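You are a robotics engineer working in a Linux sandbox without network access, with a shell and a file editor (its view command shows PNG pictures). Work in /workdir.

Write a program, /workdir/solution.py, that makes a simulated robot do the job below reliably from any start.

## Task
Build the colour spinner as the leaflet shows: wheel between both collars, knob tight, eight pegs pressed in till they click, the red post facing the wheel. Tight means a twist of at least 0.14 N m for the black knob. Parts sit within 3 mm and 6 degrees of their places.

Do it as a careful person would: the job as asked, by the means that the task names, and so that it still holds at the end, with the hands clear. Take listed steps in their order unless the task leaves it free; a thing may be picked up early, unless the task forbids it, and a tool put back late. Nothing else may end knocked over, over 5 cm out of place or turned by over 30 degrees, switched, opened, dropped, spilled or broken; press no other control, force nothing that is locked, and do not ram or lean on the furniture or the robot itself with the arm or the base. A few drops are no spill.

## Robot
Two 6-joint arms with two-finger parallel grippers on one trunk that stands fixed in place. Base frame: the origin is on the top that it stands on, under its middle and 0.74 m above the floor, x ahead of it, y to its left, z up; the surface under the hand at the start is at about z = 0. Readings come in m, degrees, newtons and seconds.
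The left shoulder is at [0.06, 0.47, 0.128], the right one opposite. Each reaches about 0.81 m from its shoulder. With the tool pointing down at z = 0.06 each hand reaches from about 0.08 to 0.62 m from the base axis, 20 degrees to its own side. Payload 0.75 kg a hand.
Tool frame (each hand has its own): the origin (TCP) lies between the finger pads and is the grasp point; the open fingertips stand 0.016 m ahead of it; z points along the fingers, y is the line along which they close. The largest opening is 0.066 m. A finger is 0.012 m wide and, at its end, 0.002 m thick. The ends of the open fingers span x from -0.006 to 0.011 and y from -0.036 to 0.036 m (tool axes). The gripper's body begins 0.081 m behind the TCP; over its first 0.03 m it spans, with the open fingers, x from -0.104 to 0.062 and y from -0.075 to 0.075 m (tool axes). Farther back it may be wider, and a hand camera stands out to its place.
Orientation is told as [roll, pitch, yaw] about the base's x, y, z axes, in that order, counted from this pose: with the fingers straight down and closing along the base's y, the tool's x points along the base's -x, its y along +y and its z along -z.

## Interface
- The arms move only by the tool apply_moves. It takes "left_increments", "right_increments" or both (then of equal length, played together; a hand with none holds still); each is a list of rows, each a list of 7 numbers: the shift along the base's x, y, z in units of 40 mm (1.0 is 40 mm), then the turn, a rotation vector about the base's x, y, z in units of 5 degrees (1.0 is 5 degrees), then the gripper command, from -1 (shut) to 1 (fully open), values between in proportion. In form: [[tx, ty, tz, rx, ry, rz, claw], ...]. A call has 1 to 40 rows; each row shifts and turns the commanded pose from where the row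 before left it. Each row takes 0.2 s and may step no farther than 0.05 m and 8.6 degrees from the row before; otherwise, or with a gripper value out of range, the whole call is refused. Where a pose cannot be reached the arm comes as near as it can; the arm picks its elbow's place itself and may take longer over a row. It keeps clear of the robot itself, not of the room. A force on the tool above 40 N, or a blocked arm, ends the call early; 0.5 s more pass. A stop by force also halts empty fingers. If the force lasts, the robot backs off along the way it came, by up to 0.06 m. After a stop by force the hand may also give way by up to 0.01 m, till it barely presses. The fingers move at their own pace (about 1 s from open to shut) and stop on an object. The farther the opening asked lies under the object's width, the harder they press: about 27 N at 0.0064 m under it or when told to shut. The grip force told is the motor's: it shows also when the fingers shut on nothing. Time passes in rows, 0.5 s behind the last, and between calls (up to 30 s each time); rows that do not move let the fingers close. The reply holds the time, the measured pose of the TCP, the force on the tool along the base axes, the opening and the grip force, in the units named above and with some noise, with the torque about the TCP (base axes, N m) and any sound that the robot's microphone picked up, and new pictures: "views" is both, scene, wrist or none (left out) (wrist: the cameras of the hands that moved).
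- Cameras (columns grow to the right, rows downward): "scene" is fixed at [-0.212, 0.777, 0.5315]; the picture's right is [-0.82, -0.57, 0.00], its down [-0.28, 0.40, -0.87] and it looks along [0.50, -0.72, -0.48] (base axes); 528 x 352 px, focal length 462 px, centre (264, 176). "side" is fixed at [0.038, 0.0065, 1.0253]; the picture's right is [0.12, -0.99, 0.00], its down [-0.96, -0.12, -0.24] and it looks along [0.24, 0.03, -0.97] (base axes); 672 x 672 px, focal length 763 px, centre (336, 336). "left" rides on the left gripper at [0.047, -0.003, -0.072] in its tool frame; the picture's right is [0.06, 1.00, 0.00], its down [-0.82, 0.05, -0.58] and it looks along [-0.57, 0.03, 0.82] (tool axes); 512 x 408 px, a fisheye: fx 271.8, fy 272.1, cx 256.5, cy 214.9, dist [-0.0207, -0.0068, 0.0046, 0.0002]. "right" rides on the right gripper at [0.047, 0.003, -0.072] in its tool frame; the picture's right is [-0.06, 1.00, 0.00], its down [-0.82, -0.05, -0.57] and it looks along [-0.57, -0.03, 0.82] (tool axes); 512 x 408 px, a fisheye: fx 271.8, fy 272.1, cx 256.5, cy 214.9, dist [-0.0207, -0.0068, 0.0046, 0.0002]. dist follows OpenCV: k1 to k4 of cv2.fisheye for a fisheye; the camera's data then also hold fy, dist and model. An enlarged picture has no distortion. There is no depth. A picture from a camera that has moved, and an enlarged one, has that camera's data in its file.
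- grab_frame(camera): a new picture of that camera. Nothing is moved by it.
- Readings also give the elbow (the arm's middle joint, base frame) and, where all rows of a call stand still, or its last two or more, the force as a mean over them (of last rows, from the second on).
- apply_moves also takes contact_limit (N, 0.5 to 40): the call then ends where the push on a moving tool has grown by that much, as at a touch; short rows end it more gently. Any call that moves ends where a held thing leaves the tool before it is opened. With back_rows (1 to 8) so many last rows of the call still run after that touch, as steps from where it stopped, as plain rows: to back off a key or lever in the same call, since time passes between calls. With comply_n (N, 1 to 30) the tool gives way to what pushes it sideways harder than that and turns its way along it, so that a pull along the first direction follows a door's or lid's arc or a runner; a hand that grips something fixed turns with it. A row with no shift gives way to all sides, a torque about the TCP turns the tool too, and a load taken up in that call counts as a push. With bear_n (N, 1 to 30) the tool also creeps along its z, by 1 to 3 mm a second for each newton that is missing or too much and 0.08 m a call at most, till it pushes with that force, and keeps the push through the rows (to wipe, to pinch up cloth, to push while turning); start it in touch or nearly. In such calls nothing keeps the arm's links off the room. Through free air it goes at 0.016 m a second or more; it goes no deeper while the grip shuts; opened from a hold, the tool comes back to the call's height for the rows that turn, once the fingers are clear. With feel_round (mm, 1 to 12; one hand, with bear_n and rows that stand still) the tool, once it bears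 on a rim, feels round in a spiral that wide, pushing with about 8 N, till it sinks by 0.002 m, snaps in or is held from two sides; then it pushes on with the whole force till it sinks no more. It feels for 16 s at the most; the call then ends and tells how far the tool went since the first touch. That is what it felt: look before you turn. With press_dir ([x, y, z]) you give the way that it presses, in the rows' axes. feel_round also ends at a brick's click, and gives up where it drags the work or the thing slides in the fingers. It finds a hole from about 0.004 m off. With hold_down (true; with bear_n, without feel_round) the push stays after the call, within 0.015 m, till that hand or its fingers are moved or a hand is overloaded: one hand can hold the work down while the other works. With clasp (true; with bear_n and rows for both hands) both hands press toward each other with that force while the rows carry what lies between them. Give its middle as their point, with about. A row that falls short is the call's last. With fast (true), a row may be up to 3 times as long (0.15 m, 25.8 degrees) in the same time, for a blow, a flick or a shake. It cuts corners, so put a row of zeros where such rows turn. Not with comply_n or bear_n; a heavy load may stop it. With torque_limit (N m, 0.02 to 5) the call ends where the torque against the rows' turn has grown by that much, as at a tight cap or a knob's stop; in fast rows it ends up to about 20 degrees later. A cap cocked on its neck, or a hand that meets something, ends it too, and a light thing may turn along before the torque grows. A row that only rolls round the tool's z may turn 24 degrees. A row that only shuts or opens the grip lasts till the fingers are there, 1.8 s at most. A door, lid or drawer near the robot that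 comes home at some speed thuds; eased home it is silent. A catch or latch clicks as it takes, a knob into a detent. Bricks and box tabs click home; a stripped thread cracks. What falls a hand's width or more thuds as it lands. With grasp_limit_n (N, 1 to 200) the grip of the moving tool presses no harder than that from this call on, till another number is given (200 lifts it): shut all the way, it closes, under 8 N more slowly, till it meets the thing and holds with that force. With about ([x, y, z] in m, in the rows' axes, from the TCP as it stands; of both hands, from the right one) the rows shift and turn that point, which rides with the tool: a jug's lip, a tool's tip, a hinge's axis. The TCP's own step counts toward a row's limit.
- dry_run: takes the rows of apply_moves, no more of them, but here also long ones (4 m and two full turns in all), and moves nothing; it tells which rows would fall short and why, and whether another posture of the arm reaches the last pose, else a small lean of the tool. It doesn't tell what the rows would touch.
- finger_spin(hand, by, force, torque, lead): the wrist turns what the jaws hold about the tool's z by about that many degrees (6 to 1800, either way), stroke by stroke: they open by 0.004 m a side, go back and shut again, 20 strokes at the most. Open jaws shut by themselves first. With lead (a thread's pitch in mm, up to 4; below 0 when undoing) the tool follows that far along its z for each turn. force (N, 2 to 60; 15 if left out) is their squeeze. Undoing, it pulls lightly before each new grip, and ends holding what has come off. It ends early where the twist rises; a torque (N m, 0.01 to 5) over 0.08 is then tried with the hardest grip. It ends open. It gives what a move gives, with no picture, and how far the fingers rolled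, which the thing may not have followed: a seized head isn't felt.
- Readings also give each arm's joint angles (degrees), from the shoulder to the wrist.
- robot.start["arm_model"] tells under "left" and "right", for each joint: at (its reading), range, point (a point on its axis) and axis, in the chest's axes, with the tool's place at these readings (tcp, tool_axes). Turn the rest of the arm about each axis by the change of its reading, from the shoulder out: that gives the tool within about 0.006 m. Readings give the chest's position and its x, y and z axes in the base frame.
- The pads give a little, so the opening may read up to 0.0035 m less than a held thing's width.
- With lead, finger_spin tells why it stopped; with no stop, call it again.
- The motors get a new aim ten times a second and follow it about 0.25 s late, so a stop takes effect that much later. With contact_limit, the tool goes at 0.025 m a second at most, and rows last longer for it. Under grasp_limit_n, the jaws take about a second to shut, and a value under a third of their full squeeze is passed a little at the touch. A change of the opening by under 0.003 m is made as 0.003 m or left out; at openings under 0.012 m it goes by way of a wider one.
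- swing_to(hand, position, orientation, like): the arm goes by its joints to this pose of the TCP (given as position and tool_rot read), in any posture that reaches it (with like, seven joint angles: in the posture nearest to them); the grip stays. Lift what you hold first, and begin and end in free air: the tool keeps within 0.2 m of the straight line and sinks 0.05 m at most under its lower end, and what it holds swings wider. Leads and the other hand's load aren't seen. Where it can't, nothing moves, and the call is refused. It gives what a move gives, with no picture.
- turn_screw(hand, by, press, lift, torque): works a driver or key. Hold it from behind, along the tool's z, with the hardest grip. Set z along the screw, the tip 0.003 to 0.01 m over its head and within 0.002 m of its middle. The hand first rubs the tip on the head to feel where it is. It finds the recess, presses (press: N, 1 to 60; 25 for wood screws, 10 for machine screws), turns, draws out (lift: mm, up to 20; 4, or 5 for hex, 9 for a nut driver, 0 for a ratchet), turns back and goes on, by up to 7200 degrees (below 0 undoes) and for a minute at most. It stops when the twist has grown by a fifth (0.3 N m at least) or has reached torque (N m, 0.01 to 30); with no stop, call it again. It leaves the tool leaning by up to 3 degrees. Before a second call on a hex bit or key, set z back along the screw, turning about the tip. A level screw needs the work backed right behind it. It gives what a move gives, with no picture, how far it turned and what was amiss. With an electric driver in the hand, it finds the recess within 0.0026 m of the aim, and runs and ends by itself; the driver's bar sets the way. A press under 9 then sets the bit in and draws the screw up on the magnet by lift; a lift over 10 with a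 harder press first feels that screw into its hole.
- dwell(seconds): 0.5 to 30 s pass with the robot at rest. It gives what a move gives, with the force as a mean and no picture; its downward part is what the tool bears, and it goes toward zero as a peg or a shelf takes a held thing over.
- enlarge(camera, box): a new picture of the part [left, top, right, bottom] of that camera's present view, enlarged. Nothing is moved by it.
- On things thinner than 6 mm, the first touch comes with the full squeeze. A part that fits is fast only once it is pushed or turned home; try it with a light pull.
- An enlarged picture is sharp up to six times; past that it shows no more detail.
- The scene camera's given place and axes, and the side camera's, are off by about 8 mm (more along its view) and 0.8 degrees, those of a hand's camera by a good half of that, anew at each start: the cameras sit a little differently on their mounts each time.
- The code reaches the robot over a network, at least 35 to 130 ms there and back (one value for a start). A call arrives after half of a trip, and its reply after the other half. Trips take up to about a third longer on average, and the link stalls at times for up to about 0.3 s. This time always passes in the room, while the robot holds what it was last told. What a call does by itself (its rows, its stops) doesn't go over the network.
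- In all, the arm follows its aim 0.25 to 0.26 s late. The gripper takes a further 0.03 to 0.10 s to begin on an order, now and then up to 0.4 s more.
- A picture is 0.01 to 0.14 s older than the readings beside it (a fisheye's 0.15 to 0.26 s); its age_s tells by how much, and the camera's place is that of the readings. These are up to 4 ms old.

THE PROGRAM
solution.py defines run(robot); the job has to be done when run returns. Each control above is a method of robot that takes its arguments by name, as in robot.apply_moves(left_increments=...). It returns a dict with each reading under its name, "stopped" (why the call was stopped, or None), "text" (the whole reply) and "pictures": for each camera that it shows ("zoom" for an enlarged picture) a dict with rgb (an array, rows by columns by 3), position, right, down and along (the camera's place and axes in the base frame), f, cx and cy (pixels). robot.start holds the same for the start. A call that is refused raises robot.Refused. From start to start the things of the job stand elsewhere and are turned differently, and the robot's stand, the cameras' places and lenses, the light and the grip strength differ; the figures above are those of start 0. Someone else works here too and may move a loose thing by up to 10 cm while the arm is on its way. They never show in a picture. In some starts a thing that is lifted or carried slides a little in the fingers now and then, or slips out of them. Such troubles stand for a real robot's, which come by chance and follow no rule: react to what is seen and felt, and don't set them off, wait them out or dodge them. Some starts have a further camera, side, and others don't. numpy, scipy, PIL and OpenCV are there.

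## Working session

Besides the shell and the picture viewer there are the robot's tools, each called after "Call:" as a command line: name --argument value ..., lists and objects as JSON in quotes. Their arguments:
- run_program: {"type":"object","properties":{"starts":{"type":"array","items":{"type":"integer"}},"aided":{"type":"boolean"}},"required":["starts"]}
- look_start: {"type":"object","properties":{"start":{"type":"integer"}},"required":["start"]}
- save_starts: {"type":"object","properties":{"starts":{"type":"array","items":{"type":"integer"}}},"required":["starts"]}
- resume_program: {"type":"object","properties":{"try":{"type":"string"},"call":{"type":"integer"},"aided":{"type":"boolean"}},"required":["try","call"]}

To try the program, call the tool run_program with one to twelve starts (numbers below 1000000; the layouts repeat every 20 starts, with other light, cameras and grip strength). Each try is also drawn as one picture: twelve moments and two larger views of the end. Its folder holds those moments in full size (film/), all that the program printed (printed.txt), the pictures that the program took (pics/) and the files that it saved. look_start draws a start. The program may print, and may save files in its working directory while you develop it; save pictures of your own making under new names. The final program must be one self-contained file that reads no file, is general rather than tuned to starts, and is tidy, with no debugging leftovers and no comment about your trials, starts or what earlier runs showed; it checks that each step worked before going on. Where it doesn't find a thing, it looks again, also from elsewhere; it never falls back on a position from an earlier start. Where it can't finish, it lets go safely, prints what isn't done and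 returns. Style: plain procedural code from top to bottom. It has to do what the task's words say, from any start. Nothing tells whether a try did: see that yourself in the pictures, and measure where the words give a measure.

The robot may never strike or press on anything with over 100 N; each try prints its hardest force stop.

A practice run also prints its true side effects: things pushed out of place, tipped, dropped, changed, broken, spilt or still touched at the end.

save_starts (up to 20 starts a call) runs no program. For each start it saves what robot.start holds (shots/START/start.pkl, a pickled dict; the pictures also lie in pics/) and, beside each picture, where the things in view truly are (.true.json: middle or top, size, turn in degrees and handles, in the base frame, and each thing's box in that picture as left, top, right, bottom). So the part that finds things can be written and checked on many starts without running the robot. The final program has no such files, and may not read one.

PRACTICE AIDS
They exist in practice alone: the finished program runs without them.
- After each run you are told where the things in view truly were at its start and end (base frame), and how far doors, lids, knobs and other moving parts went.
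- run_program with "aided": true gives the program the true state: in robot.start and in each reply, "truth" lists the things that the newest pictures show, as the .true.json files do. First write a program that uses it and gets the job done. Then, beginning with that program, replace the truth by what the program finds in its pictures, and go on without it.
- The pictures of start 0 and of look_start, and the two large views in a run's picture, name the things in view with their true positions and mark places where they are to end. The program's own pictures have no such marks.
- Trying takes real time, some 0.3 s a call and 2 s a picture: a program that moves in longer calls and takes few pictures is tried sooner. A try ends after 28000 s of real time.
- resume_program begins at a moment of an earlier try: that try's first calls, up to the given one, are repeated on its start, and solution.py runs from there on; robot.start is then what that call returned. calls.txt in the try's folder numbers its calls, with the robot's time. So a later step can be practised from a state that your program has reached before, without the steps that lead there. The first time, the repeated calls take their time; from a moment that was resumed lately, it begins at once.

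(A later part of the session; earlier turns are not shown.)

View /workdir/m639.png

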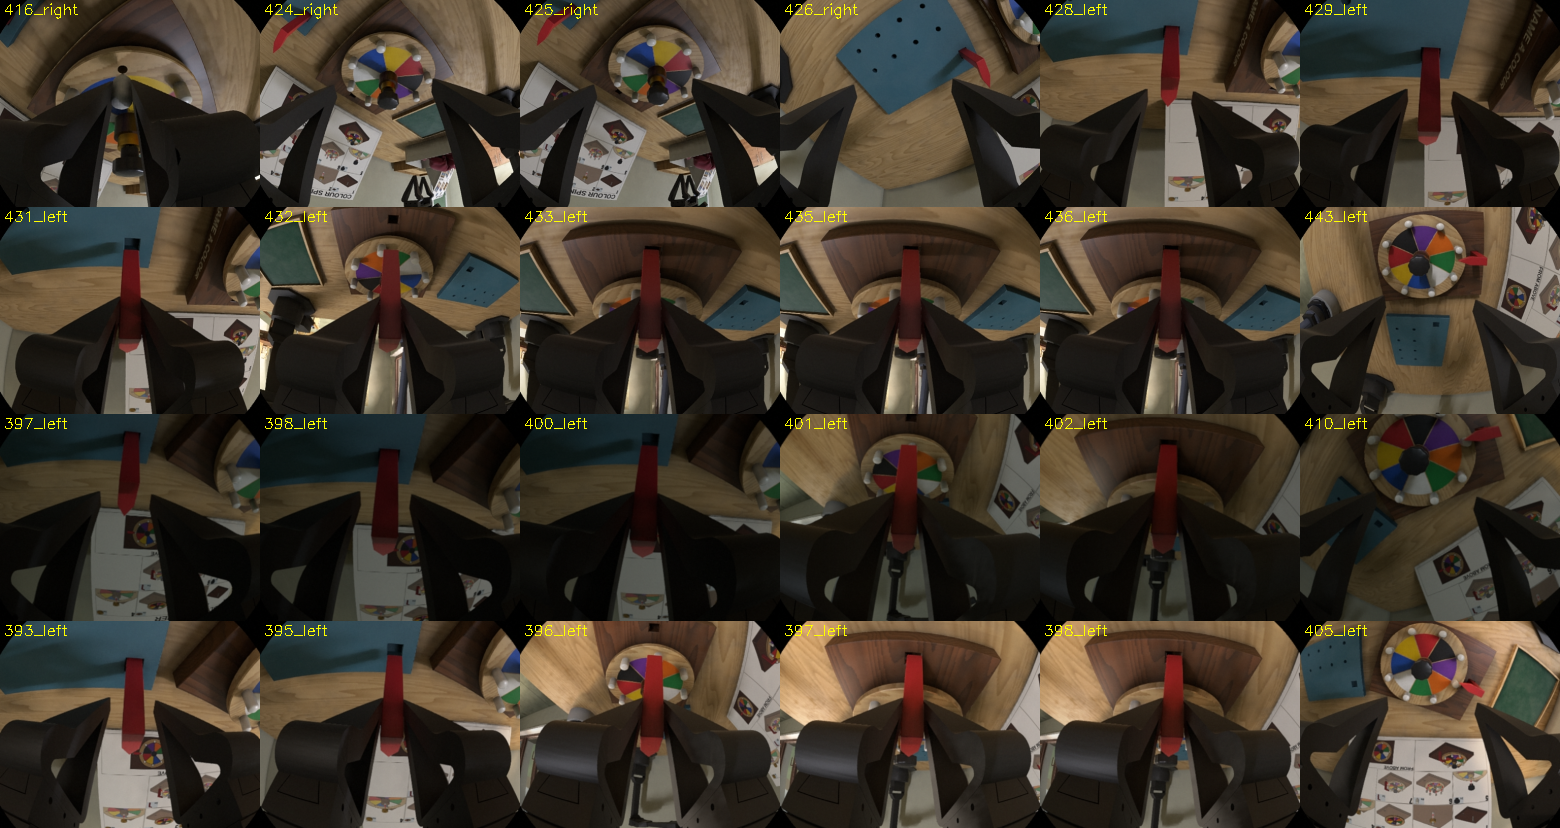

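```bash
cd /workdir; cmp solution.py runs/054_start639/solution.py && echo "final = tested"; grep -n -i -E "open\(|pickle|truth|DEV|LOG\(|start [0-9]|trial" solution.py | head -5
```

```text
final = tested
143:    red, green, blue = np.log(cv2.GaussianBlur(shot['plain'], (0, 0), 1) + 6).transpose(2, 0, 1)
385:    red, green, blue = np.log(SECTORS[(np.arctan2(y, x) // (45 * DEG)).astype(int) % 8]).transpose(2, 0, 1)
```

View /workdir/runs/054_start635/film.png

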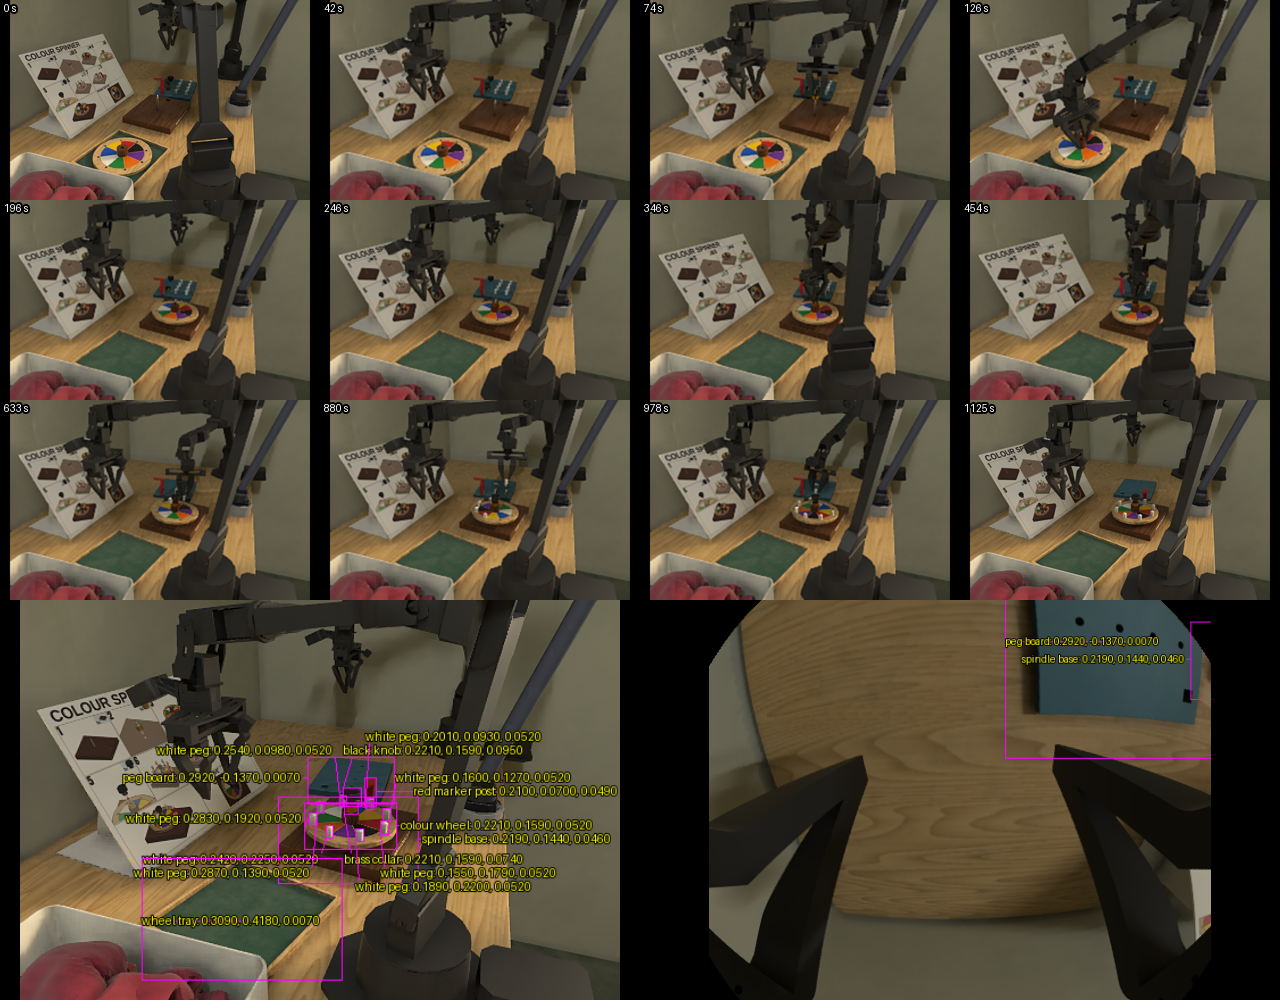

